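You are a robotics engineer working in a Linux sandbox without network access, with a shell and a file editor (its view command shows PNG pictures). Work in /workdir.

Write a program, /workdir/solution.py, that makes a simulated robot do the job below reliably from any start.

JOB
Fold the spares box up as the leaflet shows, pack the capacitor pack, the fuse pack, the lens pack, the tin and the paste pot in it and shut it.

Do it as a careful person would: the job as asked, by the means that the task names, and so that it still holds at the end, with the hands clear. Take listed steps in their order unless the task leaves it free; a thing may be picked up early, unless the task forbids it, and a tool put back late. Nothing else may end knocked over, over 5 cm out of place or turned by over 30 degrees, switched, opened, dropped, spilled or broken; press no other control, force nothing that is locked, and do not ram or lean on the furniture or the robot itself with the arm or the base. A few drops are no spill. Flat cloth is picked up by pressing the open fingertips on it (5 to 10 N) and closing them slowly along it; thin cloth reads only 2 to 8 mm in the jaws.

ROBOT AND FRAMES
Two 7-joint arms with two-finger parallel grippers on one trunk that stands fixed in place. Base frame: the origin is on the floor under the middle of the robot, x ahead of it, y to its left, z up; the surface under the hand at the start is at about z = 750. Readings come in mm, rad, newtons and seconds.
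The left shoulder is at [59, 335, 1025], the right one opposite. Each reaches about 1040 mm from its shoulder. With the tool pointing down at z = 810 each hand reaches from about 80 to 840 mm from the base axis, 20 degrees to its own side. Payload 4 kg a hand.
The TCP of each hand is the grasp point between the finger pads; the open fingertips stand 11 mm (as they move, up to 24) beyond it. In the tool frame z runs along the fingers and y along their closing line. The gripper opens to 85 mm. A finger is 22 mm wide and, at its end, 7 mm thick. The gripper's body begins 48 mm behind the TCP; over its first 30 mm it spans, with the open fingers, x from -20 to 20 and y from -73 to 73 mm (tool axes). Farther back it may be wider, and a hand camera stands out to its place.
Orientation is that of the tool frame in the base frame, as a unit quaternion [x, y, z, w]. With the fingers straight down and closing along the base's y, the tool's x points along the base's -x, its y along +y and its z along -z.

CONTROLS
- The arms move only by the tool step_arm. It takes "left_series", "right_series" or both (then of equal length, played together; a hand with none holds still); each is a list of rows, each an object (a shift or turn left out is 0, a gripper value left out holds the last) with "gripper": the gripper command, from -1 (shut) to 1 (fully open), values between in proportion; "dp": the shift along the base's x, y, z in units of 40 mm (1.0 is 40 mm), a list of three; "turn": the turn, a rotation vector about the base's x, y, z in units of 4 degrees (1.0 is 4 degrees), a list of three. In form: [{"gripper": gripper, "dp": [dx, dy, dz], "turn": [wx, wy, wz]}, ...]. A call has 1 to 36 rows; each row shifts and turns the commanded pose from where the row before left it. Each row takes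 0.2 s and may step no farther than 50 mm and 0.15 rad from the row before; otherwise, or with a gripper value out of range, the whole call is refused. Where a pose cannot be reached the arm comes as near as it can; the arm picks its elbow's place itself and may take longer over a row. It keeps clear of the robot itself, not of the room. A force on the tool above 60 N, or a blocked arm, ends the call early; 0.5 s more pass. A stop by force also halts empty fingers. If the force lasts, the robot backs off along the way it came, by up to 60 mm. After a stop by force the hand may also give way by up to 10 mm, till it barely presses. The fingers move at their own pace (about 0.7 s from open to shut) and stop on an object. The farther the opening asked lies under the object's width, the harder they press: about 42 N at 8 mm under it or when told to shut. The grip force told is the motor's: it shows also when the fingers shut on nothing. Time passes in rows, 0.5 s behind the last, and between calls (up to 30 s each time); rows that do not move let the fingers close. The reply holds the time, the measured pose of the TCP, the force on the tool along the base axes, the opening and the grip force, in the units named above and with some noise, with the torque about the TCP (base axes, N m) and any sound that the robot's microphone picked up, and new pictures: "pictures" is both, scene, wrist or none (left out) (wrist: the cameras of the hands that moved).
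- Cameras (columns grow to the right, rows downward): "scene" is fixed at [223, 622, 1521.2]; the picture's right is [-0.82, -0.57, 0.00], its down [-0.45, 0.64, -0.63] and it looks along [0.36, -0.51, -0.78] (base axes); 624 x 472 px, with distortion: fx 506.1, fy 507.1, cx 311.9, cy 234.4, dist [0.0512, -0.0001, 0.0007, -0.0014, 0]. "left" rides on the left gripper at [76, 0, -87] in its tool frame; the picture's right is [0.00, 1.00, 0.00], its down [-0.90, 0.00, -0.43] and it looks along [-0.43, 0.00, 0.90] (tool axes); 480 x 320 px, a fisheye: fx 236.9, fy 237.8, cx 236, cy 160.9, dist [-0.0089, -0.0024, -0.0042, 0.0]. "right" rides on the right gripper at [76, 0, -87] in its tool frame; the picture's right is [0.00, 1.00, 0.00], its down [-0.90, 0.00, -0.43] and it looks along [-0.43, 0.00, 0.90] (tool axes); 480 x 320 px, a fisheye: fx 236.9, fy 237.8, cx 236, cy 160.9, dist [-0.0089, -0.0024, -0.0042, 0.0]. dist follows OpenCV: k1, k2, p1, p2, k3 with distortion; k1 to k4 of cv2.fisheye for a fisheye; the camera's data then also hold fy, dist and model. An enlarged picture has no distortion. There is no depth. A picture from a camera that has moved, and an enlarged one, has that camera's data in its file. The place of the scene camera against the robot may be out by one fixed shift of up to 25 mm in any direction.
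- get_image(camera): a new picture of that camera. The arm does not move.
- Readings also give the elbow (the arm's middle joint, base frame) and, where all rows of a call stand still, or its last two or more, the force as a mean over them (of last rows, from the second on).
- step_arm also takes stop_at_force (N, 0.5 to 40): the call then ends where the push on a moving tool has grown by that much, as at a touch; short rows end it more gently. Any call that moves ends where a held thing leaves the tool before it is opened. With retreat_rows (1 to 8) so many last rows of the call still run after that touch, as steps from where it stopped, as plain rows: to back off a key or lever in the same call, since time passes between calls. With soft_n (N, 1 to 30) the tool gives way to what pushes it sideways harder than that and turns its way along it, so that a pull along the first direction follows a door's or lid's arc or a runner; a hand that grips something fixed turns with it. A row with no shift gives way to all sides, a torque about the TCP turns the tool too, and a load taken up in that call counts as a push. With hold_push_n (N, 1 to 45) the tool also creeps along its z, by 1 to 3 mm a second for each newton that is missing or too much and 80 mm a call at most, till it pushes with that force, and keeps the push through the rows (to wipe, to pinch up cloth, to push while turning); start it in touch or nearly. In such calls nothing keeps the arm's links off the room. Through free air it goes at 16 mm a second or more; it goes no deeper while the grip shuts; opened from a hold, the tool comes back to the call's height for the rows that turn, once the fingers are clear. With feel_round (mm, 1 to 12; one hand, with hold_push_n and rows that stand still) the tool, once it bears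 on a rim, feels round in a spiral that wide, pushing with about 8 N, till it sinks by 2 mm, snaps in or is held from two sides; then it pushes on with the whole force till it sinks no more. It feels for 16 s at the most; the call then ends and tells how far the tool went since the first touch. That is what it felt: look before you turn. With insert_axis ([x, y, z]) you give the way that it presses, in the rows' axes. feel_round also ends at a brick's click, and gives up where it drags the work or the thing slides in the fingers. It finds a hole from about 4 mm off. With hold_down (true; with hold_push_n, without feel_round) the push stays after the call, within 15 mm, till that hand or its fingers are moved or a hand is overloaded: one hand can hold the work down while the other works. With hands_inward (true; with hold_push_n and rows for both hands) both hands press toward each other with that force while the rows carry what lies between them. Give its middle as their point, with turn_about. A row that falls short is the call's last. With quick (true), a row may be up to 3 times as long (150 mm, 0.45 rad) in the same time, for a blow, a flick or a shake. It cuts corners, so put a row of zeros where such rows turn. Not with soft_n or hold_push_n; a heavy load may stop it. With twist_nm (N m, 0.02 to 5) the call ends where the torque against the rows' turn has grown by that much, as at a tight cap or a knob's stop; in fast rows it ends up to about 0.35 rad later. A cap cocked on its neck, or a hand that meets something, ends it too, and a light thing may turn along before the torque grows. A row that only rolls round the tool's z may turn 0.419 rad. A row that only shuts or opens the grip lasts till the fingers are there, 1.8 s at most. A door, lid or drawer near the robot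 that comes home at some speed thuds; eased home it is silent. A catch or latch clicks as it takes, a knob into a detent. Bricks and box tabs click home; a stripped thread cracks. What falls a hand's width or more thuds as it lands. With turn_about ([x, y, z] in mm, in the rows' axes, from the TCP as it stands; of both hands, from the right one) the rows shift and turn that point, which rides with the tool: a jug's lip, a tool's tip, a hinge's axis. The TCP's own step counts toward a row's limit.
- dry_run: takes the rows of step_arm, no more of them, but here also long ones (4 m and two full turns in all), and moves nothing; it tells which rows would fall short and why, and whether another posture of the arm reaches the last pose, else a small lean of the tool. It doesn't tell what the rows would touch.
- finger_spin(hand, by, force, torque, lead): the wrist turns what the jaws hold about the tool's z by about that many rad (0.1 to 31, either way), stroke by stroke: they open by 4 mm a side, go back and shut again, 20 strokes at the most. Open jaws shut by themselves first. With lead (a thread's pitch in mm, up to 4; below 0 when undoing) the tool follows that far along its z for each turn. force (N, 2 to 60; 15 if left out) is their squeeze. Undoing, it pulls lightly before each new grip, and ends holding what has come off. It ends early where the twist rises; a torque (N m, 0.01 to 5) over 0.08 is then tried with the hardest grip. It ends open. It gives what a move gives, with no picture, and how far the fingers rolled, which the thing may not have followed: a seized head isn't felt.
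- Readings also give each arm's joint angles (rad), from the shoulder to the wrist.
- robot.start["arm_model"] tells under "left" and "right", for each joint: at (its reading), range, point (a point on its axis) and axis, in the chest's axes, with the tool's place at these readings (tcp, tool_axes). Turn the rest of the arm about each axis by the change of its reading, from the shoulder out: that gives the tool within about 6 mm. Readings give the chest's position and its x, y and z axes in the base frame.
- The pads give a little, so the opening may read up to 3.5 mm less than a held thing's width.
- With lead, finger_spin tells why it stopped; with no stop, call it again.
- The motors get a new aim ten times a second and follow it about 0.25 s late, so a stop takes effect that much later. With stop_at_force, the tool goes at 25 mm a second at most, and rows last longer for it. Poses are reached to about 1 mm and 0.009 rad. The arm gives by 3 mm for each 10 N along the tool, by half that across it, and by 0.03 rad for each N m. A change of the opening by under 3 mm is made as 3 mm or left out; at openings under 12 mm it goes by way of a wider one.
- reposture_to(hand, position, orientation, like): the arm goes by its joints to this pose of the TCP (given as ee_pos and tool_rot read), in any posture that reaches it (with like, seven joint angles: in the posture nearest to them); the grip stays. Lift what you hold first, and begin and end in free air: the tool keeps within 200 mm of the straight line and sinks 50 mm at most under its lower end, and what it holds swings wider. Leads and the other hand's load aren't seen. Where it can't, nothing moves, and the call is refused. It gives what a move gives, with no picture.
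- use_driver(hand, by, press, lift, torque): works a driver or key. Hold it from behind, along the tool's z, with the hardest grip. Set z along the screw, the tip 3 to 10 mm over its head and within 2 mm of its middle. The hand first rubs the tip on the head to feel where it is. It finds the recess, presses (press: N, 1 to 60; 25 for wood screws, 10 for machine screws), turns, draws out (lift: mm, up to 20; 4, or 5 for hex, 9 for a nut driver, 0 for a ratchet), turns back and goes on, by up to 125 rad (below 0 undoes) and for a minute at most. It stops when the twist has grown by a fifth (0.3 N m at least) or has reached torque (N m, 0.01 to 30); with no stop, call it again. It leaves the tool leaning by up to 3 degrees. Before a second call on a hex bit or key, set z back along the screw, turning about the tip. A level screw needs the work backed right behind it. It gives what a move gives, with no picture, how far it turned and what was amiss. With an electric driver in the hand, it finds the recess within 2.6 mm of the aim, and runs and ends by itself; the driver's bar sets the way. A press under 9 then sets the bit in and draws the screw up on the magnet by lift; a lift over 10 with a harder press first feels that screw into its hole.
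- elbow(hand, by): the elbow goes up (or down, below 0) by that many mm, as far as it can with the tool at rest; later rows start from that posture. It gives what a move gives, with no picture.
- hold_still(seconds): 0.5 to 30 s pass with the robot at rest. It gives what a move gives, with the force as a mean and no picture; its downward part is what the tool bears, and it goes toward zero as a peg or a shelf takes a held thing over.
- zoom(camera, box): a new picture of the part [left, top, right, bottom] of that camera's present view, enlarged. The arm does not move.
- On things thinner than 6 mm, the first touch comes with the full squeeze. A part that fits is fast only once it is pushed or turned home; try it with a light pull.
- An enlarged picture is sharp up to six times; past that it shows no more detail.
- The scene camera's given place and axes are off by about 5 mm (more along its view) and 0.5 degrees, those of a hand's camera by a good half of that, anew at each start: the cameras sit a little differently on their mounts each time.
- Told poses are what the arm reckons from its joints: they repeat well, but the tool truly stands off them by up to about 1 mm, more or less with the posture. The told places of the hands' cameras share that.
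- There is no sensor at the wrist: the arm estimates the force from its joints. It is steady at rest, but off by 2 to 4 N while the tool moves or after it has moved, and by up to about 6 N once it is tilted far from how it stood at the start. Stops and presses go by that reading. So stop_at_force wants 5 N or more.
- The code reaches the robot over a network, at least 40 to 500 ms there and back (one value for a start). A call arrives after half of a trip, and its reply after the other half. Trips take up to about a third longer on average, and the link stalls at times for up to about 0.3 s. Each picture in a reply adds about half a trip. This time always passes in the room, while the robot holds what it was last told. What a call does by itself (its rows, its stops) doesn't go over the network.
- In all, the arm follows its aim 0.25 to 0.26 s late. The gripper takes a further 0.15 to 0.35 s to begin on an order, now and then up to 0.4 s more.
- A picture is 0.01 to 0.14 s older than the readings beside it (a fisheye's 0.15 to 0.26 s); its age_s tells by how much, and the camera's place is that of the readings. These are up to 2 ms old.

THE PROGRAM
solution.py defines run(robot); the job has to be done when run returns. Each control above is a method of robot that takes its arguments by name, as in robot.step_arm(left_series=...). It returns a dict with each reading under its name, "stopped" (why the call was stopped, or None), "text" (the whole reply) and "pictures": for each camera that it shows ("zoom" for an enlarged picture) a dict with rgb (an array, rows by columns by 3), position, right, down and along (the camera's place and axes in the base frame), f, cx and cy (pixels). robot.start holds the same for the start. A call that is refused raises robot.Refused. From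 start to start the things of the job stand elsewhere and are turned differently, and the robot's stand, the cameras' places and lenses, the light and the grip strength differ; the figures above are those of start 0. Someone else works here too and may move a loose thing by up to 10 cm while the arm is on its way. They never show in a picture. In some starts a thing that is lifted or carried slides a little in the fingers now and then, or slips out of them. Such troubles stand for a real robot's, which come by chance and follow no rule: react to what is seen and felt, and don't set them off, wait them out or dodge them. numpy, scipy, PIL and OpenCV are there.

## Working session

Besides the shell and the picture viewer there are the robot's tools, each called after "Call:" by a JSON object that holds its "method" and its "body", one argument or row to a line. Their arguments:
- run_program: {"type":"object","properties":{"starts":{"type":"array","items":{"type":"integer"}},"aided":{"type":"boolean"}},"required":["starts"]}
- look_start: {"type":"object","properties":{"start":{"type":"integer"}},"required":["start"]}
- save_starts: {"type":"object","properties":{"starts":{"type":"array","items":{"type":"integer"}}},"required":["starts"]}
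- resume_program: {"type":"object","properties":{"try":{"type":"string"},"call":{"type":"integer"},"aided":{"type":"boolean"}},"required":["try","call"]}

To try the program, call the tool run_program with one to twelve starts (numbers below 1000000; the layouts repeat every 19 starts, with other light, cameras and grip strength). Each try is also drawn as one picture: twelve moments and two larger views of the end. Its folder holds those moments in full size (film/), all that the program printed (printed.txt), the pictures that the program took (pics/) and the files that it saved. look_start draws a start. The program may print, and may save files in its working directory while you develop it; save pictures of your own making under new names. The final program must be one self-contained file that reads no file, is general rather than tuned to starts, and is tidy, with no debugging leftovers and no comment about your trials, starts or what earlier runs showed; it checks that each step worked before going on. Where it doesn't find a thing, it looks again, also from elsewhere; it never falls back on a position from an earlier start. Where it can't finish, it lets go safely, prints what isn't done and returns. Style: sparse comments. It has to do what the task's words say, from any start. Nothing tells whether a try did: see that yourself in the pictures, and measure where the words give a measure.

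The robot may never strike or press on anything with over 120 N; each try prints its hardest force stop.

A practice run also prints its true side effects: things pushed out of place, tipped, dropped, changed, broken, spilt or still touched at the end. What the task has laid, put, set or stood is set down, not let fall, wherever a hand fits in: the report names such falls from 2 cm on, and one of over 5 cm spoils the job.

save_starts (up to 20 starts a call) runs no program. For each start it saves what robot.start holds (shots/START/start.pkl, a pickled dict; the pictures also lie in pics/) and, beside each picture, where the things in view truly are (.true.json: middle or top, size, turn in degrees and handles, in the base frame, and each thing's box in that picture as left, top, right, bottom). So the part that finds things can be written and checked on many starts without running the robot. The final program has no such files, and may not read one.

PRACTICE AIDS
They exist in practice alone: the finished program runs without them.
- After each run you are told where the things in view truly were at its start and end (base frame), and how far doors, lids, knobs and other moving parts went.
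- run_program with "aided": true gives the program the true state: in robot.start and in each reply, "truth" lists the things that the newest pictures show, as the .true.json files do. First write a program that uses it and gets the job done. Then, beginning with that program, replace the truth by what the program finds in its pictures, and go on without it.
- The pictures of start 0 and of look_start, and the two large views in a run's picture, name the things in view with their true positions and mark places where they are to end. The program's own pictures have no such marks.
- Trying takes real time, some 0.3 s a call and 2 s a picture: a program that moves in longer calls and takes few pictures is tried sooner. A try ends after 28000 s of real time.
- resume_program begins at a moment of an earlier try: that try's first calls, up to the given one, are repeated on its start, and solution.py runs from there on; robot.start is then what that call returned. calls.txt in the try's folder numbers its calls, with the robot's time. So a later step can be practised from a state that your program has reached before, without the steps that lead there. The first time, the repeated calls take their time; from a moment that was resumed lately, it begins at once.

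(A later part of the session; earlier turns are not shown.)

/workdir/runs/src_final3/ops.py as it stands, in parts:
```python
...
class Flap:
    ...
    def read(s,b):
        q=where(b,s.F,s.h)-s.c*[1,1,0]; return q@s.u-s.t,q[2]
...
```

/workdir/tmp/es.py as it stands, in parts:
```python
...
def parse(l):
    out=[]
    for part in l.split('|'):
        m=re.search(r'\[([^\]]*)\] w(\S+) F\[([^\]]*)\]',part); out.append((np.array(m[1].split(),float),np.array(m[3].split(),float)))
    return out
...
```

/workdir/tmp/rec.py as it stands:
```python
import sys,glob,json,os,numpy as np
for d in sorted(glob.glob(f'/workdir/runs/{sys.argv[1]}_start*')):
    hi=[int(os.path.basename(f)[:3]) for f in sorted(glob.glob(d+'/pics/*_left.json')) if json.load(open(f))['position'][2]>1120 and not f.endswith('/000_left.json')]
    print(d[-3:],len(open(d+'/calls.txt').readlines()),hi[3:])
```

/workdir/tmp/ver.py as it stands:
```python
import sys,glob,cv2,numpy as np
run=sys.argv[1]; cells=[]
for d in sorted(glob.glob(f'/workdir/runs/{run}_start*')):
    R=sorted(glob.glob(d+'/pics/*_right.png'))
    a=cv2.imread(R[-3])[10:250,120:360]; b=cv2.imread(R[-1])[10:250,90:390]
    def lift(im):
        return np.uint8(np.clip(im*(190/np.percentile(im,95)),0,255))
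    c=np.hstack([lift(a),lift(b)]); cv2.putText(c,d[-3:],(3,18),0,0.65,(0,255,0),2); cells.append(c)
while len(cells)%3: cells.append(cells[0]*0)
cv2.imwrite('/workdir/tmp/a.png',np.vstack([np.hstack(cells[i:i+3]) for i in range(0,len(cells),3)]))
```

Call:
{"method": "run_program", "body": {
  "starts": [534,535,536,537,538,539,540]
}}

```text
start 534: the program ran to its end; ended at 699 s after 403 calls; force stops 0; side effects: none; picture: runs/075_start534/film.png
truly, at the start (base frame, mm): spares box middle [338.0, 40.0, 752.0], turned -99.0 degrees; capacitor pack middle [493.0, -219.0, 767.0], turned -62.0 degrees; spares box inside top [340.0, 40.0, 753.0], turned -99.0 degrees; fuse pack middle [330.0, -279.0, 764.0], turned -55.0 degrees; lens pack middle [435.0, -289.0, 765.0], turned -64.0 degrees; tin middle [401.0, -231.0, 764.0], turned -53.0 degrees; paste pot middle [366.0, -338.0, 766.0], turned -53.0 degrees; spares box back wall middle [431.0, 26.0, 752.0], turned to -0.0 degrees (shut 90.0, open 0.0); spares box right side middle [319.0, -83.0, 752.0], turned to 0.0 degrees (shut 90.0, open 0.0); spares box right back ear middle [412.0, -96.0, 752.0], turned to 0.0 degrees (shut 90.0, open 0.0); spares box lid middle [519.0, 13.0, 752.0], turned to -0.0 degrees (shut 90.0, open 0.0); spares box front wall middle [245.0, 54.0, 752.0], turned to -0.0 degrees (shut 90.0, open 0.0); spares box right lid wing middle [505.0, -100.0, 752.0], turned to 0.0 degrees (shut 90.0, open 0.0); spares box right front ear middle [224.0, -68.0, 752.0], turned to -0.0 degrees (shut 90.0, open 0.0); spares box wall top middle [219.0, 58.0, 752.0], turned to -0.0 degrees (shut 90.0, open 0.0); spares box left side middle [356.0, 163.0, 752.0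], turned to 0.0 degrees (shut 90.0, open 0.0)
truly, at the end (base frame, mm): spares box inside top [475.0, 82.0, 753.0], turned -11.0 degrees; black parts tray middle [419.0, -262.0, 755.0], turned -59.0 degrees; yellow cloth middle [654.0, 422.0, 772.0], its own corners [[544.0, 391.0, 751.0], [667.0, 386.0, 751.0], [698.0, 503.0, 751.0], [625.0, 368.0, 772.0]], 18% lying open; spares box wall top middle [461.0, 13.0, 797.0], turned to 90.3 degrees (shut 90.0, open 0.0); spares box back wall middle [489.0, 151.0, 774.0], turned to 87.2 degrees (shut 90.0, open 0.0); spares box front wall middle [460.0, 9.0, 774.0], turned to 89.4 degrees (shut 90.0, open 0.0); spares box inner wall middle [461.0, 16.0, 774.0], turned to 90.0 degrees (shut 90.0, open 0.0); spares box lid flap middle [462.0, 20.0, 777.0], turned to 85.1 degrees (shut 90.0, open 0.0)
truly, parts that move: spares box back wall turns from 90 (shut) to 0 (open) degrees: -0 at the start, -0.4 to 90.6 on the way, 87.2 at the end; spares box right side turns from 90 (shut) to 0 (open) degrees: 0 at the start, 0 to 158.8 on the way, 91.1 at the end; spares box right back ear turns from 90 (shut) to 0 (open) degrees: 0 at the start, -72.3 to 163.3 on the way, 89.4 at the end; spares box lid turns from 90 (shut) to 0 (open) degrees: -0 at the start, -0.1 to 93.2 on the way, 93.2 at the end; spares box front wall turns from 90 (shut) to 0 (open) degrees: -0 at the start, -0 to 90.6 on the way, 89.4 at the end; spares box right lid wing turns from 90 (shut) to 0 (open) degrees: 0 at the start, 0 to 153.9 on the way, 89.2 at the end; spares box right front ear turns from 90 (shut) to 0 (open) degrees: -0 at the start, -72.3 to 157.2 on the way, 89.6 at the end; spares box wall top turns from 90 (shut) to 0 (open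) degrees: -0 at the start, -0 to 99.1 on the way, 90.3 at the end

start 535: the program ran to its end; ended at 736 s after 414 calls; force stops 0; side effects: none; picture: runs/075_start535/film.png
truly, at the start (base frame, mm): spares box middle [343.0, 129.0, 752.0], turned -94.0 degrees; capacitor pack middle [403.0, -184.0, 767.0], turned 104.0 degrees; spares box inside top [344.0, 129.0, 753.0], turned -94.0 degrees; fuse pack middle [575.0, -163.0, 764.0], turned 111.0 degrees; lens pack middle [475.0, -129.0, 765.0], turned 102.0 degrees; tin middle [495.0, -193.0, 764.0], turned 113.0 degrees; paste pot middle [554.0, -97.0, 766.0], turned 113.0 degrees; spares box back wall middle [437.0, 122.0, 752.0], turned to -0.0 degrees (shut 90.0, open 0.0); black parts tray middle [484.0, -159.0, 755.0], turned 107.0 degrees; spares box lid middle [525.0, 115.0, 752.0], turned to 0.0 degrees (shut 90.0, open 0.0); spares box right back ear middle [426.0, -2.0, 752.0], turned to 0.0 degrees (shut 90.0, open 0.0); spares box right lid wing middle [519.0, 1.0, 752.0], turned to 0.0 degrees (shut 90.0, open 0.0); spares box right side middle [333.0, 5.0, 752.0], turned to 0.0 degrees (shut 90.0, open 0.0); spares box lid flap middle [610.0, 108.0, 752.0], turned to 0.0 degrees (shut 90.0, open 0.0); spares box left back ear middle [446.0, 245.0, 752.0], turned to 0.0 degrees (shut 90.0, open 0.0); spares box left lid wing middle [537.0, 228.0, 752.0], turned to 0.0 degrees (shut 90.0, open 0.0)
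truly, at the end (base frame, mm): spares box inside top [460.0, 120.0, 753.0], turned -16.0 degrees; black parts tray middle [484.0, -159.0, 755.0], turned 107.0 degrees; yellow cloth middle [654.0, 522.0, 772.0], its own corners [[544.0, 491.0, 751.0], [667.0, 486.0, 751.0], [698.0, 603.0, 751.0], [625.0, 468.0, 772.0]], 18% lying open; spares box back wall middle [480.0, 189.0, 774.0], turned to 87.2 degrees (shut 90.0, open 0.0); spares box left side middle [362.0, 146.0, 774.0], turned to 90.1 degrees (shut 90.0, open 0.0); spares box lid middle [462.0, 125.0, 796.0], turned to 93.2 degrees (shut 90.0, open 0.0)
truly, parts that move: spares box back wall turns from 90 (shut) to 0 (open) degrees: -0 at the start, -0.2 to 90.6 on the way, 87.2 at the end; spares box lid turns from 90 (shut) to 0 (open) degrees: 0 at the start, -0.1 to 93.2 on the way, 93.2 at the end; spares box right back ear turns from 90 (shut) to 0 (open) degrees: 0 at the start, -71.4 to 163.8 on the way, 89.4 at the end; spares box right lid wing turns from 90 (shut) to 0 (open) degrees: 0 at the start, 0 to 155.9 on the way, 90.4 at the end; spares box right side turns from 90 (shut) to 0 (open) degrees: 0 at the start, 0 to 158.5 on the way, 90.6 at the end; spares box lid flap turns from 90 (shut) to 0 (open) degrees: 0 at the start, -1.1 to 100.4 on the way, 86 at the end; spares box left back ear turns from 90 (shut) to 0 (open) degrees: 0 at the start, -71.4 to 162.6 on the way, 89.4 at the end; spares box left lid wing turns from 90 (shut) to 0 (open) degrees: 0 at the start, 0 to 155 on the way, 89.9 at the end

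start 536: the program ran to its end; ended at 711 s after 419 calls; force stops 0; side effects: none; picture: runs/075_start536/film.png
truly, at the start (base frame, mm): spares box middle [565.0, 217.0, 752.0], turned -49.0 degrees; capacitor pack middle [625.0, -63.0, 767.0], turned -16.0 degrees; spares box inside top [566.0, 218.0, 753.0], turned -49.0 degrees; fuse pack middle [555.0, -222.0, 764.0], turned -9.0 degrees; lens pack middle [635.0, -153.0, 765.0], turned -18.0 degrees; tin middle [570.0, -138.0, 764.0], turned -7.0 degrees; paste pot middle [622.0, -238.0, 766.0], turned -7.0 degrees; spares box front wall middle [494.0, 156.0, 752.0], turned to -0.0 degrees (shut 90.0, open 0.0); spares box wall top middle [474.0, 139.0, 752.0], turned to 0.0 degrees (shut 90.0, open 0.0); spares box inner wall middle [455.0, 122.0, 752.0], turned to 0.0 degrees (shut 90.0, open 0.0); spares box right front ear middle [573.0, 60.0, 752.0], turned to -0.0 degrees (shut 90.0, open 0.0); spares box right side middle [646.0, 123.0, 752.0], turned to -0.0 degrees (shut 90.0, open 0.0); spares box left front ear middle [411.0, 248.0, 752.0], turned to 0.0 degrees (shut 90.0, open 0.0); spares box left side middle [484.0, 311.0, 752.0], turned to 0.0 degrees (shut 90.0, open 0.0); spares box back wall middle [636.0, 279.0, 752.0], turned to 0.0 degrees (shut 90.0, open 0.0); spares box right back ear middle [717.0, 185.0, 752.0], turned to 0.0 degrees (shut 90.0, open 0.0)
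truly, at the end (base frame, mm): spares box inside top [486.0, 143.0, 753.0], turned -35.0 degrees; black parts tray middle [605.0, -146.0, 755.0], turned -13.0 degrees; spares box left side middle [402.0, 200.0, 774.0], turned to 89.6 degrees (shut 90.0, open 0.0); spares box back wall middle [527.0, 201.0, 774.0], turned to 87.2 degrees (shut 90.0, open 0.0); spares box lid middle [490.0, 147.0, 796.0], turned to 92.9 degrees (shut 90.0, open 0.0); yellow cloth middle [754.0, 572.0, 772.0], its own corners [[644.0, 541.0, 751.0], [768.0, 535.0, 751.0], [798.0, 652.0, 751.0], [725.0, 518.0, 772.0]], 18% lying open
truly, parts that move: spares box front wall turns from 90 (shut) to 0 (open) degrees: -0 at the start, -0 to 90.6 on the way, 89.4 at the end; spares box wall top turns from 90 (shut) to 0 (open) degrees: 0 at the start, 0 to 99.7 on the way, 85 at the end; spares box inner wall turns from 90 (shut) to 0 (open) degrees: 0 at the start, 0 to 109.2 on the way, 94.1 at the end; spares box right front ear turns from 90 (shut) to 0 (open) degrees: -0 at the start, -75.1 to 155.6 on the way, 89.6 at the end; spares box right side turns from 90 (shut) to 0 (open) degrees: -0 at the start, -0 to 159.7 on the way, 89 at the end; spares box left front ear turns from 90 (shut) to 0 (open) degrees: 0 at the start, -73.2 to 159 on the way, 89.6 at the end; spares box left side turns from 90 (shut) to 0 (open) degrees: 0 at the start, 0 to 159.1 on the way, 89.6 at the end; spares box back wall turns from 90 (shut) to 0 (open) degrees: 0 at the start, -0.2 to 90.6 on the way, 87.2 at the end

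start 537: the program ran to its end; ended at 672 s after 404 calls; force stops 0; side effects: none; picture: runs/075_start537/film.png
truly, at the start (base frame, mm): spares box middle [378.0, 228.0, 752.0], turned -83.0 degrees; capacitor pack middle [455.0, -95.0, 767.0], turned 54.0 degrees; spares box inside top [380.0, 228.0, 753.0], turned -83.0 degrees; fuse pack middle [581.0, -213.0, 764.0], turned 61.0 degrees; lens pack middle [543.0, -115.0, 765.0], turned 52.0 degrees; tin middle [506.0, -171.0, 764.0], turned 63.0 degrees; paste pot middle [618.0, -155.0, 766.0], turned 63.0 degrees; spares box back wall middle [472.0, 240.0, 752.0], turned to -0.0 degrees (shut 90.0, open 0.0); spares box right back ear middle [487.0, 117.0, 752.0], turned to 0.0 degrees (shut 90.0, open 0.0); spares box lid middle [560.0, 251.0, 752.0], turned to -0.0 degrees (shut 90.0, open 0.0); spares box right lid wing middle [578.0, 138.0, 752.0], turned to 0.0 degrees (shut 90.0, open 0.0); black parts tray middle [526.0, -141.0, 755.0], turned 57.0 degrees; spares box right side middle [394.0, 105.0, 752.0], turned to 0.0 degrees (shut 90.0, open 0.0); spares box lid flap middle [644.0, 262.0, 752.0], turned to -0.0 degrees (shut 90.0, open 0.0); spares box left lid wing middle [549.0, 364.0, 752.0], turned to 0.0 degrees (shut 90.0, open 0.0); spares box left back ear middle [456.0, 363.0, 752.0], turned to 0.0 degrees (shut 90.0, open 0.0)
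truly, at the end (base frame, mm): spares box inside top [443.0, 166.0, 753.0], turned -11.0 degrees; black parts tray middle [526.0, -141.0, 755.0], turned 57.0 degrees; spares box back wall middle [456.0, 235.0, 774.0], turned to 87.2 degrees (shut 90.0, open 0.0); yellow cloth middle [654.0, 572.0, 772.0], its own corners [[544.0, 541.0, 751.0], [668.0, 535.0, 751.0], [698.0, 652.0, 751.0], [625.0, 518.0, 772.0]], 18% lying open; spares box left lid wing middle [348.0, 187.0, 779.0], turned to 91.2 degrees (shut 90.0, open 0.0); spares box lid middle [444.0, 171.0, 796.0], turned to 93.2 degrees (shut 90.0, open 0.0); spares box left side middle [343.0, 183.0, 774.0], turned to 89.8 degrees (shut 90.0, open 0.0); spares box right lid wing middle [539.0, 150.0, 779.0], turned to 88.1 degrees (shut 90.0, open 0.0); spares box right side middle [542.0, 145.0, 774.0], turned to 90.8 degrees (shut 90.0, open 0.0)
truly, parts that move: spares box back wall turns from 90 (shut) to 0 (open) degrees: -0 at the start, -0.4 to 90.6 on the way, 87.2 at the end; spares box right back ear turns from 90 (shut) to 0 (open) degrees: 0 at the start, -71.9 to 162.2 on the way, 89.4 at the end; spares box lid turns from 90 (shut) to 0 (open) degrees: -0 at the start, -0 to 93.2 on the way, 93.2 at the end; spares box right lid wing turns from 90 (shut) to 0 (open) degrees: 0 at the start, 0 to 151.6 on the way, 88.1 at the end; spares box right side turns from 90 (shut) to 0 (open) degrees: 0 at the start, 0 to 158.7 on the way, 90.8 at the end; spares box lid flap turns from 90 (shut) to 0 (open) degrees: -0 at the start, -1.4 to 104.7 on the way, 86.3 at the end; spares box left lid wing turns from 90 (shut) to 0 (open) degrees: 0 at the start, 0 to 157.7 on the way, 91.2 at the end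; spares box left back ear turns from 90 (shut) to 0 (open) degrees: 0 at the start, -68.6 to 161.8 on the way, 89.4 at the end

start 538: the program ran to its end; ended at 898 s after 447 calls; force stops 1, the hardest at 60 N; side effects: none; picture: runs/075_start538/film.png
truly, at the start (base frame, mm): spares box middle [476.0, 196.0, 752.0], turned -31.0 degrees; capacitor pack middle [591.0, -153.0, 767.0], turned -105.0 degrees; spares box inside top [477.0, 197.0, 753.0], turned -31.0 degrees; fuse pack middle [431.0, -89.0, 764.0], turned -98.0 degrees; lens pack middle [502.0, -166.0, 765.0], turned -107.0 degrees; tin middle [515.0, -101.0, 764.0], turned -96.0 degrees; paste pot middle [417.0, -156.0, 766.0], turned -96.0 degrees; black parts tray middle [508.0, -136.0, 755.0], turned -102.0 degrees; spares box front wall middle [427.0, 116.0, 752.0], turned to -0.0 degrees (shut 90.0, open 0.0); spares box wall top middle [414.0, 94.0, 752.0], turned to 0.0 degrees (shut 90.0, open 0.0); spares box inner wall middle [400.0, 72.0, 752.0], turned to 0.0 degrees (shut 90.0, open 0.0); spares box right front ear middle [532.0, 49.0, 752.0], turned to -0.0 degrees (shut 90.0, open 0.0); spares box right side middle [582.0, 131.0, 752.0], turned to -0.0 degrees (shut 90.0, open 0.0); spares box left front ear middle [320.0, 178.0, 752.0], turned to 0.0 degrees (shut 90.0, open 0.0); spares box left side middle [370.0, 261.0, 752.0], turned to 0.0 degrees (shut 90.0, open 0.0); spares box back wall middle [526.0, 276.0, 752.0], turned to -0.0 degrees (shut 90.0, open 0.0)
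truly, at the end (base frame, mm): spares box inside top [461.0, 149.0, 753.0], turned -38.0 degrees; black parts tray middle [508.0, -136.0, 755.0], turned -102.0 degrees; spares box left side middle [380.0, 211.0, 774.0], turned to 90.4 degrees (shut 90.0, open 0.0); spares box back wall middle [505.0, 205.0, 774.0], turned to 87.1 degrees (shut 90.0, open 0.0); yellow cloth middle [704.0, 522.0, 772.0], its own corners [[594.0, 491.0, 751.0], [718.0, 485.0, 751.0], [748.0, 602.0, 751.0], [675.0, 468.0, 772.0]], 18% lying open; spares box lid middle [464.0, 154.0, 797.0], turned to 92.5 degrees (shut 90.0, open 0.0)
truly, parts that move: spares box front wall turns from 90 (shut) to 0 (open) degrees: -0 at the start, -0 to 90.6 on the way, 89.3 at the end; spares box wall top turns from 90 (shut) to 0 (open) degrees: 0 at the start, 0 to 99 on the way, 88.8 at the end; spares box inner wall turns from 90 (shut) to 0 (open) degrees: 0 at the start, 0 to 108.5 on the way, 90.3 at the end; spares box right front ear turns from 90 (shut) to 0 (open) degrees: -0 at the start, -72.1 to 158.4 on the way, 89.6 at the end; spares box right side turns from 90 (shut) to 0 (open) degrees: -0 at the start, -0 to 158.7 on the way, 90.1 at the end; spares box left front ear turns from 90 (shut) to 0 (open) degrees: 0 at the start, -70.1 to 159.8 on the way, 89.6 at the end; spares box left side turns from 90 (shut) to 0 (open) degrees: 0 at the start, 0 to 158.1 on the way, 90.4 at the end; spares box back wall turns from 90 (shut) to 0 (open) degrees: -0 at the start, -0.1 to 90.6 on the way, 87.1 at the end

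start 539: the program ran to its end; ended at 690 s after 409 calls; force stops 0; side effects: none; picture: runs/075_start539/film.png
truly, at the start (base frame, mm): spares box middle [541.0, 219.0, 752.0], turned -67.0 degrees; capacitor pack middle [548.0, -220.0, 767.0], turned 122.0 degrees; spares box inside top [542.0, 220.0, 753.0], turned -67.0 degrees; fuse pack middle [705.0, -146.0, 764.0], turned 129.0 degrees; lens pack middle [600.0, -145.0, 765.0], turned 120.0 degrees; tin middle [639.0, -200.0, 764.0], turned 131.0 degrees; paste pot middle [665.0, -90.0, 766.0], turned 131.0 degrees; spares box front wall middle [454.0, 183.0, 752.0], turned to -0.0 degrees (shut 90.0, open 0.0); spares box wall top middle [430.0, 173.0, 752.0], turned to 0.0 degrees (shut 90.0, open 0.0); spares box inner wall middle [406.0, 163.0, 752.0], turned to 0.0 degrees (shut 90.0, open 0.0); spares box right side middle [588.0, 104.0, 752.0], turned to 0.0 degrees (shut 90.0, open 0.0); spares box right front ear middle [499.0, 67.0, 752.0], turned to -0.0 degrees (shut 90.0, open 0.0); spares box back wall middle [628.0, 255.0, 752.0], turned to 0.0 degrees (shut 90.0, open 0.0); spares box left side middle [493.0, 334.0, 752.0], turned to 0.0 degrees (shut 90.0, open 0.0); spares box left front ear middle [404.0, 296.0, 752.0], turned to -0.0 degrees (shut 90.0, open 0.0); spares box right back ear middle [675.0, 141.0, 752.0], turned to 0.0 degrees (shut 90.0, open 0.0)
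truly, at the end (base frame, mm): spares box inside top [482.0, 97.0, 753.0], turned -21.0 degrees; black parts tray middle [618.0, -170.0, 755.0], turned 125.0 degrees; spares box back wall middle [507.0, 163.0, 774.0], turned to 87.2 degrees (shut 90.0, open 0.0); spares box left side middle [386.0, 131.0, 774.0], turned to 89.4 degrees (shut 90.0, open 0.0); yellow cloth middle [754.0, 572.0, 772.0], its own corners [[644.0, 541.0, 751.0], [767.0, 536.0, 751.0], [798.0, 653.0, 751.0], [725.0, 518.0, 772.0]], 18% lying open; spares box wall top middle [457.0, 31.0, 797.0], turned to 91.2 degrees (shut 90.0, open 0.0)
truly, parts that move: spares box front wall turns from 90 (shut) to 0 (open) degrees: -0 at the start, -0 to 90.6 on the way, 89.3 at the end; spares box wall top turns from 90 (shut) to 0 (open) degrees: 0 at the start, 0 to 98.7 on the way, 91.2 at the end; spares box inner wall turns from 90 (shut) to 0 (open) degrees: 0 at the start, 0 to 108.8 on the way, 88.1 at the end; spares box right side turns from 90 (shut) to 0 (open) degrees: 0 at the start, 0 to 158.8 on the way, 89.8 at the end; spares box right front ear turns from 90 (shut) to 0 (open) degrees: -0 at the start, -72.4 to 158.1 on the way, 89.6 at the end; spares box back wall turns from 90 (shut) to 0 (open) degrees: 0 at the start, -0.4 to 90.6 on the way, 87.2 at the end; spares box left side turns from 90 (shut) to 0 (open) degrees: 0 at the start, 0 to 157.9 on the way, 89.4 at the end; spares box left front ear turns from 90 (shut) to 0 (open) degrees: -0 at the start, -69.5 to 160.3 on the way, 89.6 at the end

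start 540: the program ran to its end; ended at 736 s after 422 calls; force stops 0; side effects: none; picture: runs/075_start540/film.png
truly, at the start (base frame, mm): spares box middle [543.0, 195.0, 752.0], turned -102.0 degrees; capacitor pack middle [461.0, -104.0, 767.0], turned 93.0 degrees; spares box inside top [545.0, 195.0, 753.0], turned -102.0 degrees; fuse pack middle [634.0, -116.0, 764.0], turned 100.0 degrees; lens pack middle [542.0, -64.0, 765.0], turned 91.0 degrees; tin middle [550.0, -130.0, 764.0], turned 102.0 degrees; paste pot middle [626.0, -47.0, 766.0], turned 102.0 degrees; spares box front wall middle [451.0, 214.0, 752.0], turned to -0.0 degrees (shut 90.0, open 0.0); spares box wall top middle [426.0, 220.0, 752.0], turned to -0.0 degrees (shut 90.0, open 0.0); spares box inner wall middle [401.0, 225.0, 752.0], turned to 0.0 degrees (shut 90.0, open 0.0); spares box left side middle [569.0, 316.0, 752.0], turned to 0.0 degrees (shut 90.0, open 0.0); spares box left front ear middle [474.0, 336.0, 752.0], turned to -0.0 degrees (shut 90.0, open 0.0); spares box back wall middle [636.0, 175.0, 752.0], turned to -0.0 degrees (shut 90.0, open 0.0); spares box right side middle [518.0, 73.0, 752.0], turned to 0.0 degrees (shut 90.0, open 0.0); spares box right front ear middle [423.0, 93.0, 752.0], turned to -0.0 degrees (shut 90.0, open 0.0); black parts tray middle [546.0, -94.0, 755.0], turned 96.0 degrees
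truly, at the end (base frame, mm): spares box inside top [486.0, 157.0, 753.0], turned -41.0 degrees; spares box left lid wing middle [414.0, 222.0, 780.0], turned to 90.5 degrees (shut 90.0, open 0.0); spares box left side middle [408.0, 222.0, 774.0], turned to 90.4 degrees (shut 90.0, open 0.0); black parts tray middle [546.0, -94.0, 755.0], turned 96.0 degrees; spares box back wall middle [532.0, 210.0, 774.0], turned to 87.1 degrees (shut 90.0, open 0.0); spares box lid middle [489.0, 161.0, 797.0], turned to 92.6 degrees (shut 90.0, open 0.0); yellow cloth middle [754.0, 572.0, 772.0], its own corners [[644.0, 541.0, 751.0], [768.0, 535.0, 751.0], [798.0, 652.0, 751.0], [725.0, 518.0, 772.0]], 18% lying open
truly, parts that move: spares box front wall turns from 90 (shut) to 0 (open) degrees: -0 at the start, -0 to 90.6 on the way, 89.4 at the end; spares box wall top turns from 90 (shut) to 0 (open) degrees: -0 at the start, -0 to 99.1 on the way, 91.4 at the end; spares box inner wall turns from 90 (shut) to 0 (open) degrees: 0 at the start, 0 to 108.8 on the way, 87.8 at the end; spares box left side turns from 90 (shut) to 0 (open) degrees: 0 at the start, 0 to 159 on the way, 90.4 at the end; spares box left front ear turns from 90 (shut) to 0 (open) degrees: -0 at the start, -73.1 to 157.7 on the way, 89.6 at the end; spares box back wall turns from 90 (shut) to 0 (open) degrees: -0 at the start, -0.2 to 90.6 on the way, 87.1 at the end; spares box right side turns from 90 (shut) to 0 (open) degrees: 0 at the start, 0 to 159.3 on the way, 91.1 at the end; spares box right front ear turns from 90 (shut) to 0 (open) degrees: -0 at the start, -73.9 to 156.1 on the way, 89.6 at the end
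```

```bash
cd /workdir; for d in runs/075_start*; do echo "$d: $(tr '\n' '|' < $d/printed.txt | cut -c1-200)"; done; python3 tmp/rec.py 075; ls runs/075_start538/pics/*.png | xargs -n1 basename | tr '\n' ' '; echo; tail -n 75 runs/075_start538/calls.txt | tr '\n' ';' | cut -c1-3000; python3 tmp/ver.py 075
```

```text
runs/075_start534: 
runs/075_start535: 
runs/075_start536: 
runs/075_start537: 
runs/075_start538: 
runs/075_start539: 
runs/075_start540: 
534 403 []
535 414 []
536 419 []
537 404 []
538 447 [153, 157, 163]
539 409 []
540 422 []
000_left.png 000_right.png 000_scene.png 006_left.png 007_right.png 011_left.png 012_right.png 017_left.png 018_right.png 025_right.png 026_left.png 051_left.png 062_left.png 072_left.png 077_left.png 078_right.png 100_right.png 107_left.png 108_right.png 118_right.png 121_right.png 127_right.png 131_left.png 132_right.png 153_left.png 154_right.png 157_left.png 158_right.png 163_left.png 164_right.png 170_left.png 171_right.png 186_right.png 191_left.png 192_right.png 211_right.png 214_right.png 227_right.png 231_right.png 232_left.png 240_left.png 245_left.png 249_left.png 254_left.png 258_right.png 259_left.png 277_left.png 281_right.png 282_left.png 291_left.png 295_left.png 308_left.png 311_left.png 324_left.png 328_left.png 340_left.png 345_left.png 346_right.png 350_right.png 353_right.png 357_right.png 360_right.png 365_left.png 366_right.png 374_right.png 378_right.png 381_right.png 386_left.png 387_right.png 395_right.png 399_right.png 402_right.png 407_left.png 408_right.png 416_right.png 420_right.png 423_right.png 428_left.png 429_right.png 437_right.png 441_right.png 444_right.png 447_right.png 450_right.png 455_left.png 456_right.png 464_right.png 467_left.png 468_right.png 469_right.png 472_right.png 473_left.png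 492_left.png 493_right.png 
373 753.0 s get_image;374 756.0 s step_arm;375 757.4 s hold_still;376 757.7 s get_image;377 761.0 s step_arm;378 763.1 s step_arm;379 765.9 s step_arm;380 767.2 s hold_still;381 767.6 s get_image;382 768.1 s get_image;383 772.1 s step_arm;384 775.1 s step_arm;385 776.6 s step_arm;386 778.2 s step_arm;387 779.3 s step_arm;388 780.7 s hold_still;389 781.1 s get_image;390 784.4 s step_arm;391 788.0 s step_arm;392 789.4 s hold_still;393 789.8 s get_image;394 793.6 s step_arm;395 795.1 s hold_still;396 795.5 s get_image;397 799.7 s step_arm;398 801.1 s hold_still;399 801.5 s get_image;400 805.1 s step_arm;401 806.5 s hold_still;402 806.9 s get_image;403 810.6 s step_arm;404 812.8 s step_arm;405 815.5 s step_arm;406 817.0 s hold_still;407 817.4 s get_image;408 818.0 s get_image;409 821.2 s step_arm;410 824.1 s step_arm;411 825.6 s step_arm;412 827.2 s step_arm;413 828.4 s step_arm;414 829.8 s hold_still;415 830.2 s get_image;416 834.1 s step_arm;417 835.5 s hold_still;418 835.8 s get_image;419 836.4 s get_image;420 837.1 s get_image;421 845.0 s step_arm;422 846.4 s hold_still;423 846.8 s get_image;424 847.3 s get_image;425 849.0 s step_arm;426 851.0 s step_arm;427 852.5 s step_arm;428 856.5 s step_arm;429 859.4 s step_arm;430 862.1 s step_arm;431 863.4 s step_arm;432 865.6 s step_arm;433 866.6 s step_arm;434 872.1 s step_arm;435 873.6 s step_arm;436 875.4 s step_arm;437 879.1 s step_arm;438 883.0 s hold_still;439 885.1 s step_arm;440 886.9 s step_arm;441 888.3 s hold_still;442 888.6 s get_image;443 889.2 s get_image;444 891.3 s hold_still;445 892.4 s step_arm;446 893.5 s step_arm;447 897.7 s step_arm;
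```

View /workdir/tmp/a.png

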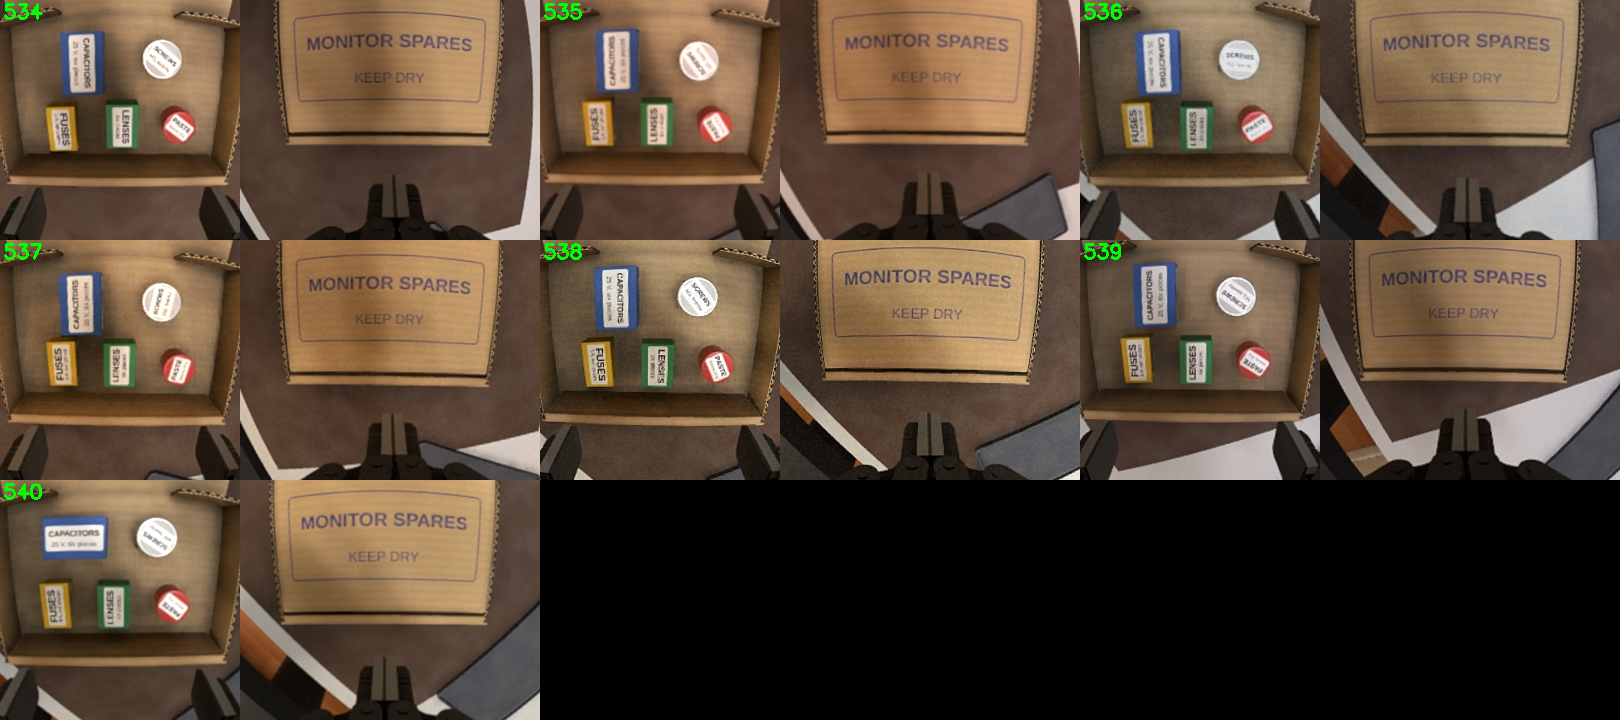

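```bash
cd /workdir && cmp solution.py runs/sol_final3.py && echo SAME && wc solution.py && python3 -c "import ast;ast.parse(open('solution.py').read());print('parses')" && grep -n "open(\|pickle\|truth\|np.load\|imread\|imwrite\|\.save(" solution.py; echo ---; grep -n "#" solution.py | head -80; echo ---; grep -n "print(" solution.py; ls
```

```text
SAME
 1596  9358 76492 solution.py
parses
---
25:FINGER = 11.0  # half the width of a finger
26:GIVE = 0.6  # mm that a fingertip yields sideways for each newton
77:# A hand pose is [fingertip x, y, z, bearing of its camera, lean of the hand along x, y, opening].
153:# Balls round a finger: how far out from the tool's axis, how much farther for each mm of opening, how far behind the tip, radius.
291:                self.move(resting)  # a stop also slackens a hand that presses
350:# ---------------------------------------------------------------- the blank, in its own frame: x along the front, y toward the lid
361:# name: parent, a point of the crease, the bearing from the crease into the panel, outline
411:# ---------------------------------------------------------------- pictures
683:        # Labels are as pale as the table and leave holes.
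698:# ---------------------------------------------------------------- where to work
756:# ---------------------------------------------------------------- the things to pack
758:# name: width, length and height; its place in the box; the hue and least strength of its colour, in the plane of tints
766:# The face that a thing may turn up: whether it has tipped over, and whether that face is plain, with no label.
840:# ---------------------------------------------------------------- working on the box, with poses in its frame
1090:# ---------------------------------------------------------------- the job
1136:        # Card springs back by two fifths, so the side is folded well over and kept there for a while.
1195:        # Sliding up and toward the crease, the finger tips the side outward, which lifts the ear's tip over the slot.
1250:        # Leaning toward its own shoulder, the hand keeps the elbow from swinging out.
1257:        # The higher the pinch, the sooner the tabs jam on the floor.
1366:        # From here the cameras see little of the box's outline: enough to tell that it has moved, not to place it better.
1408:# ---------------------------------------------------------------- packing
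1411:LOW_CARRY, HIGH_CARRY = 40, 60  # heights of a carried thing's underside: over the other things, and over the box's wall
---
1594:            print(f'Stopped: {trouble}. Not done:', ', '.join(dict.fromkeys(name for name, _ in steps[index:])))
__pycache__
exp
mk.sh
pics
runs
shots
solution.py
src
start0
tmp
```

```bash
cd /workdir && ls -d */ | head -30; ls runs | tail -20; cat tmp/rec.py
```

```text
__pycache__/
exp/
pics/
runs/
shots/
src/
start0/
tmp/
074_start533
075_start534
075_start535
075_start536
075_start537
075_start538
075_start539
075_start540
sol_042.py
sol_046.py
sol_048.py
sol_049.py
sol_051.py
sol_055.py
sol_final1.py
sol_final2.py
sol_final3.py
src_final1
src_final2
src_final3
import sys,glob,json,os,numpy as np
for d in sorted(glob.glob(f'/workdir/runs/{sys.argv[1]}_start*')):
    hi=[int(os.path.basename(f)[:3]) for f in sorted(glob.glob(d+'/pics/*_left.json')) if json.load(open(f))['position'][2]>1120 and not f.endswith('/000_left.json')]
    print(d[-3:],len(open(d+'/calls.txt').readlines()),hi[3:])
```

```bash
cd /workdir && ls runs/075_start538 && cat runs/075_start538/printed.txt; ls runs/075_start538/pics | grep png | tr '\n' ' '; echo; sed -n 125,160p runs/075_start538/calls.txt | cut -c1-260; echo; ls runs/075_start538/film
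```

```text
calls.txt
film
film.png
pics
printed.txt
solution.py
000_left.png 000_right.png 000_scene.png 006_left.png 007_right.png 011_left.png 012_right.png 017_left.png 018_right.png 025_right.png 026_left.png 051_left.png 062_left.png 072_left.png 077_left.png 078_right.png 100_right.png 107_left.png 108_right.png 118_right.png 121_right.png 127_right.png 131_left.png 132_right.png 153_left.png 154_right.png 157_left.png 158_right.png 163_left.png 164_right.png 170_left.png 171_right.png 186_right.png 191_left.png 192_right.png 211_right.png 214_right.png 227_right.png 231_right.png 232_left.png 240_left.png 245_left.png 249_left.png 254_left.png 258_right.png 259_left.png 277_left.png 281_right.png 282_left.png 291_left.png 295_left.png 308_left.png 311_left.png 324_left.png 328_left.png 340_left.png 345_left.png 346_right.png 350_right.png 353_right.png 357_right.png 360_right.png 365_left.png 366_right.png 374_right.png 378_right.png 381_right.png 386_left.png 387_right.png 395_right.png 399_right.png 402_right.png 407_left.png 408_right.png 416_right.png 420_right.png 423_right.png 428_left.png 429_right.png 437_right.png 441_right.png 444_right.png 447_right.png 450_right.png 455_left.png 456_right.png 464_right.png 467_left.png 468_right.png 469_right.png 472_right.png 473_left.png 492_left.png 493_right.png 
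125 267.7 s get_image
126 268.2 s get_image
127 273.4 s step_arm
128 274.8 s hold_still
129 275.2 s get_image
130 275.8 s get_image
131 281.0 s step_arm
132 282.9 s elbow
133 284.2 s hold_still
134 284.6 s get_image
135 285.1 s get_image
136 295.3 s step_arm
137 296.8 s elbow
138 298.6 s elbow
139 300.0 s hold_still
140 300.4 s get_image
141 301.0 s get_image
142 302.6 s step_arm
143 304.6 s step_arm
144 305.8 s step_arm
145 306.9 s step_arm
146 308.1 s step_arm
147 309.8 s step_arm
148 310.9 s step_arm
149 312.8 s step_arm
150 314.1 s step_arm
151 317.6 s step_arm
152 321.3 s step_arm
153 324.4 s step_arm
154 325.9 s hold_still
155 326.2 s get_image
156 328.1 s step_arm
157 331.8 s step_arm
158 333.2 s hold_still
159 333.6 s get_image
160 334.2 s get_image

00_0s.png
01_38s.png
02_76s.png
03_109s.png
04_164s.png
05_211s.png
06_297s.png
07_369s.png
08_509s.png
09_629s.png
10_821s.png
11_898s.png
```

```bash
cd /workdir && sed -n 195,348p solution.py
```

```text
        self.goal = {}
        for hand in HANDS:
            s = self.measured(hand, 0)
            roll = np.degrees(self.reading[hand + '_joint angles'][6])
            self.goal[hand] = self.measured(hand, radial_of(hand, s) - MIRROR[hand] * roll)

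    def take(self, reply):
        if 'left_ee_pos' in reply:
            self.reading = reply
            self.clicks += ''.join(re.findall(r'heard:.*', reply['text'])).count('click')
        return reply

    def measured(self, hand, near=None):
        near = self.goal[hand][3] if near is None else near
        rot = Rotation.from_quat(self.reading[hand + '_tool_rot'])
        opening = float(np.clip(self.opening(hand), 0, 85))
        return pose_of(self.reading[hand + '_ee_pos'] + rot.apply(UP * tip_length(opening)), rot, opening, near)

    def opening(self, hand):
        return self.reading[hand + '_grip_width']

    def force(self, hand):
        return np.array(self.reading[hand + '_contact_force'], float)

    def resync(self, hand):
        s = self.measured(hand)
        tcp = tcp_of(s)
        s[6] = self.goal[hand][6]
        self.goal[hand] = moved(s, tcp - tcp_of(s))

    def true_up(self, hand):
        """For a hand at rest in free air: a stop may have left it somewhere else than it was sent."""
        if np.linalg.norm(tcp_of(self.goal[hand]) - self.reading[hand + '_ee_pos']) > 2:
            self.resync(hand)

    def raise_elbow(self, hand):
        if np.linalg.norm(posture(hand, self.goal[hand])[1] - self.reading[hand + '_elbow']) > 55:
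            with suppress(self.robot.Refused):
                self.take(self.robot.elbow(hand=hand, by=300))
                self.settled = False

    def reposture(self, hand, s):
        s = unwind(hand, s)
        with suppress(self.robot.Refused):
            self.take(self.robot.reposture_to(hand=hand, position=list(tcp_of(s)), orientation=list(rotation_of(s).as_quat()),
                                              like=list(np.radians(posture(hand, s)[0]))))
            self.goal[hand] = s
            self.true_up(hand)

    def unflip(self, hand):
        """A wrist that has passed through its straight pose may be bent the other way round, and is then soon at its limits."""
        roll, bend = np.degrees(self.reading[hand + '_joint angles'][4:6])
        if abs(roll) > 100 and bend < -25:
            s = at_height(self.goal[hand], max(self.goal[hand][2], TABLE + 230))
            self.go(hand, s)
            self.reposture(hand, pose(s[:3], s[3], 30 * heading(bearing(SHOULDER[hand] - s[:3])), s[6]))

    def limber(self):
        """With the hands high up: takes shoulders and wrists away from their limits, and shuts the fingers."""
        ways = {}
        for hand in HANDS:
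            swing, lift = np.degrees(self.reading[hand + '_joint angles'][:2])
            if abs(swing) > 85 or lift < -10:
                self.reposture(hand, moved(PARKED[hand], opening=self.goal[hand][6]))
            s = self.goal[hand]
            radial = radial_of(hand, s)
            ways[hand] = [pose(s[:3], np.clip(s[3], radial - 125, radial + 125))]
        self.move(ways)

    def move(self, ways, speed=40, spin=7.5, **options):
        """Takes each hand through its list of poses, at that many mm and degrees a row; tells whether a touch ended it."""
        count = max(len(way) for way in ways.values())
        ways = {h: [unwind(h, s) for s in way + way[-1:] * (count - len(way))] for h, way in ways.items()}
        done = misses = 0
        while True:
            paths, progress = {h: [self.goal[h]] for h in ways}, [done]
            while progress[-1] < count and len(progress) <= 36:
                left = max(rows_between(paths[h][-1], ways[h][progress[-1]], speed, spin) for h in ways)
                for h, path in paths.items():
                    path.append(path[-1] + (ways[h][progress[-1]] - path[-1]) / left)
                progress.append(progress[-1] + (left == 1))
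            series = {h + '_series': self.rows(path) for h, path in paths.items()}
            try:
                reply = self.take(self.robot.step_arm(**series, **options))
            except self.robot.Refused as refusal:
                raise Trouble(str(refusal)) from refusal
            self.settled = False
            short = {h: int(row) for h, row in re.findall(r'(left|right) hand out of reach[^\n]*?row (\d+)', reply['text'])}
            slip = [int(row) - 1 for row in re.findall(r'stopped in row (\d+)[^\n]*?left the tool', reply['text'])]
            last = min([*short.values(), *slip, len(progress) - 1])
            done, misses = progress[last], misses + bool(short or slip)
            self.goal.update({h: path[last] for h, path in paths.items()})
            resting = {h: [self.goal[h]] for h in HANDS if h not in ways}
            for h in HANDS if reply['stopped'] else short:
                self.resync(h)
            if slip and resting:
                self.move(resting)  # a stop also slackens a hand that presses
            if misses > 3:
                raise Trouble('a pose is out of reach')
            stopped = reply['stopped'] and not slip
            if stopped and 'stop_at_force' not in options:
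                raise Trouble(reply['stopped'])
            if stopped or done == count:
                return stopped

    @staticmethod
    def rows(path):
        rows = []
        for a, b in zip(path, path[1:]):
            rows.append({'dp': list(np.round((tcp_of(b) - tcp_of(a)) / 40, 7)),
                         'turn': list(np.round((rotation_of(b) * rotation_of(a).inv()).as_rotvec(degrees=True) / 4, 7)),
                         'gripper': float(np.clip(b[6] / 42.5 - 1, -1, 1))})
        return rows

    def go(self, hand, *way, **options):
        return self.move({hand: list(way)}, **options)

    def grip(self, hand, opening):
        """Moves the fingers alone and returns the opening that they reach."""
        s = self.goal[hand]
        self.go(hand, moved(s, tcp_of(s) - tcp_of(moved(s, opening=opening)), opening))
        return self.opening(hand)

    def travel(self, targets, height):
        """Up, across and down; a hand that would be in the other's way waits at its parking place."""
        def aloft(hand, s):
            return unwind(hand, at_height(s, max(s[2], TABLE + height)))

        for hand in targets:
            self.unflip(hand)
        best = (-np.inf, None)
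        for detour in ((), (LEFT,), (RIGHT,), HANDS):
            ways = {}
            for h, target in targets.items():
                start, end = aloft(h, self.goal[h]), aloft(h, target)
                middle = [PARKED[h]] * 2 if h in detour else [start, end]
                ways[h] = [start, *middle, end]
            gap = min(10, narrowest({h: ways.get(h, [self.goal[h]] * 4) for h in HANDS}))
            if gap > best[0] + 2:
                best = (gap, ways)
        self.move({h: [*way, targets[h]] for h, way in best[1].items()})
        for hand in targets:
            self.raise_elbow(hand)

    def wait(self, seconds):
        self.settled = True
        return self.take(self.robot.hold_still(seconds=seconds))

    def look(self, hand):
        if not self.settled:
            self.wait(0.5)
        picture = self.take(self.robot.get_image(camera=hand))['pictures'][hand]
        return picture, {h: self.measured(h) for h in HANDS}
```

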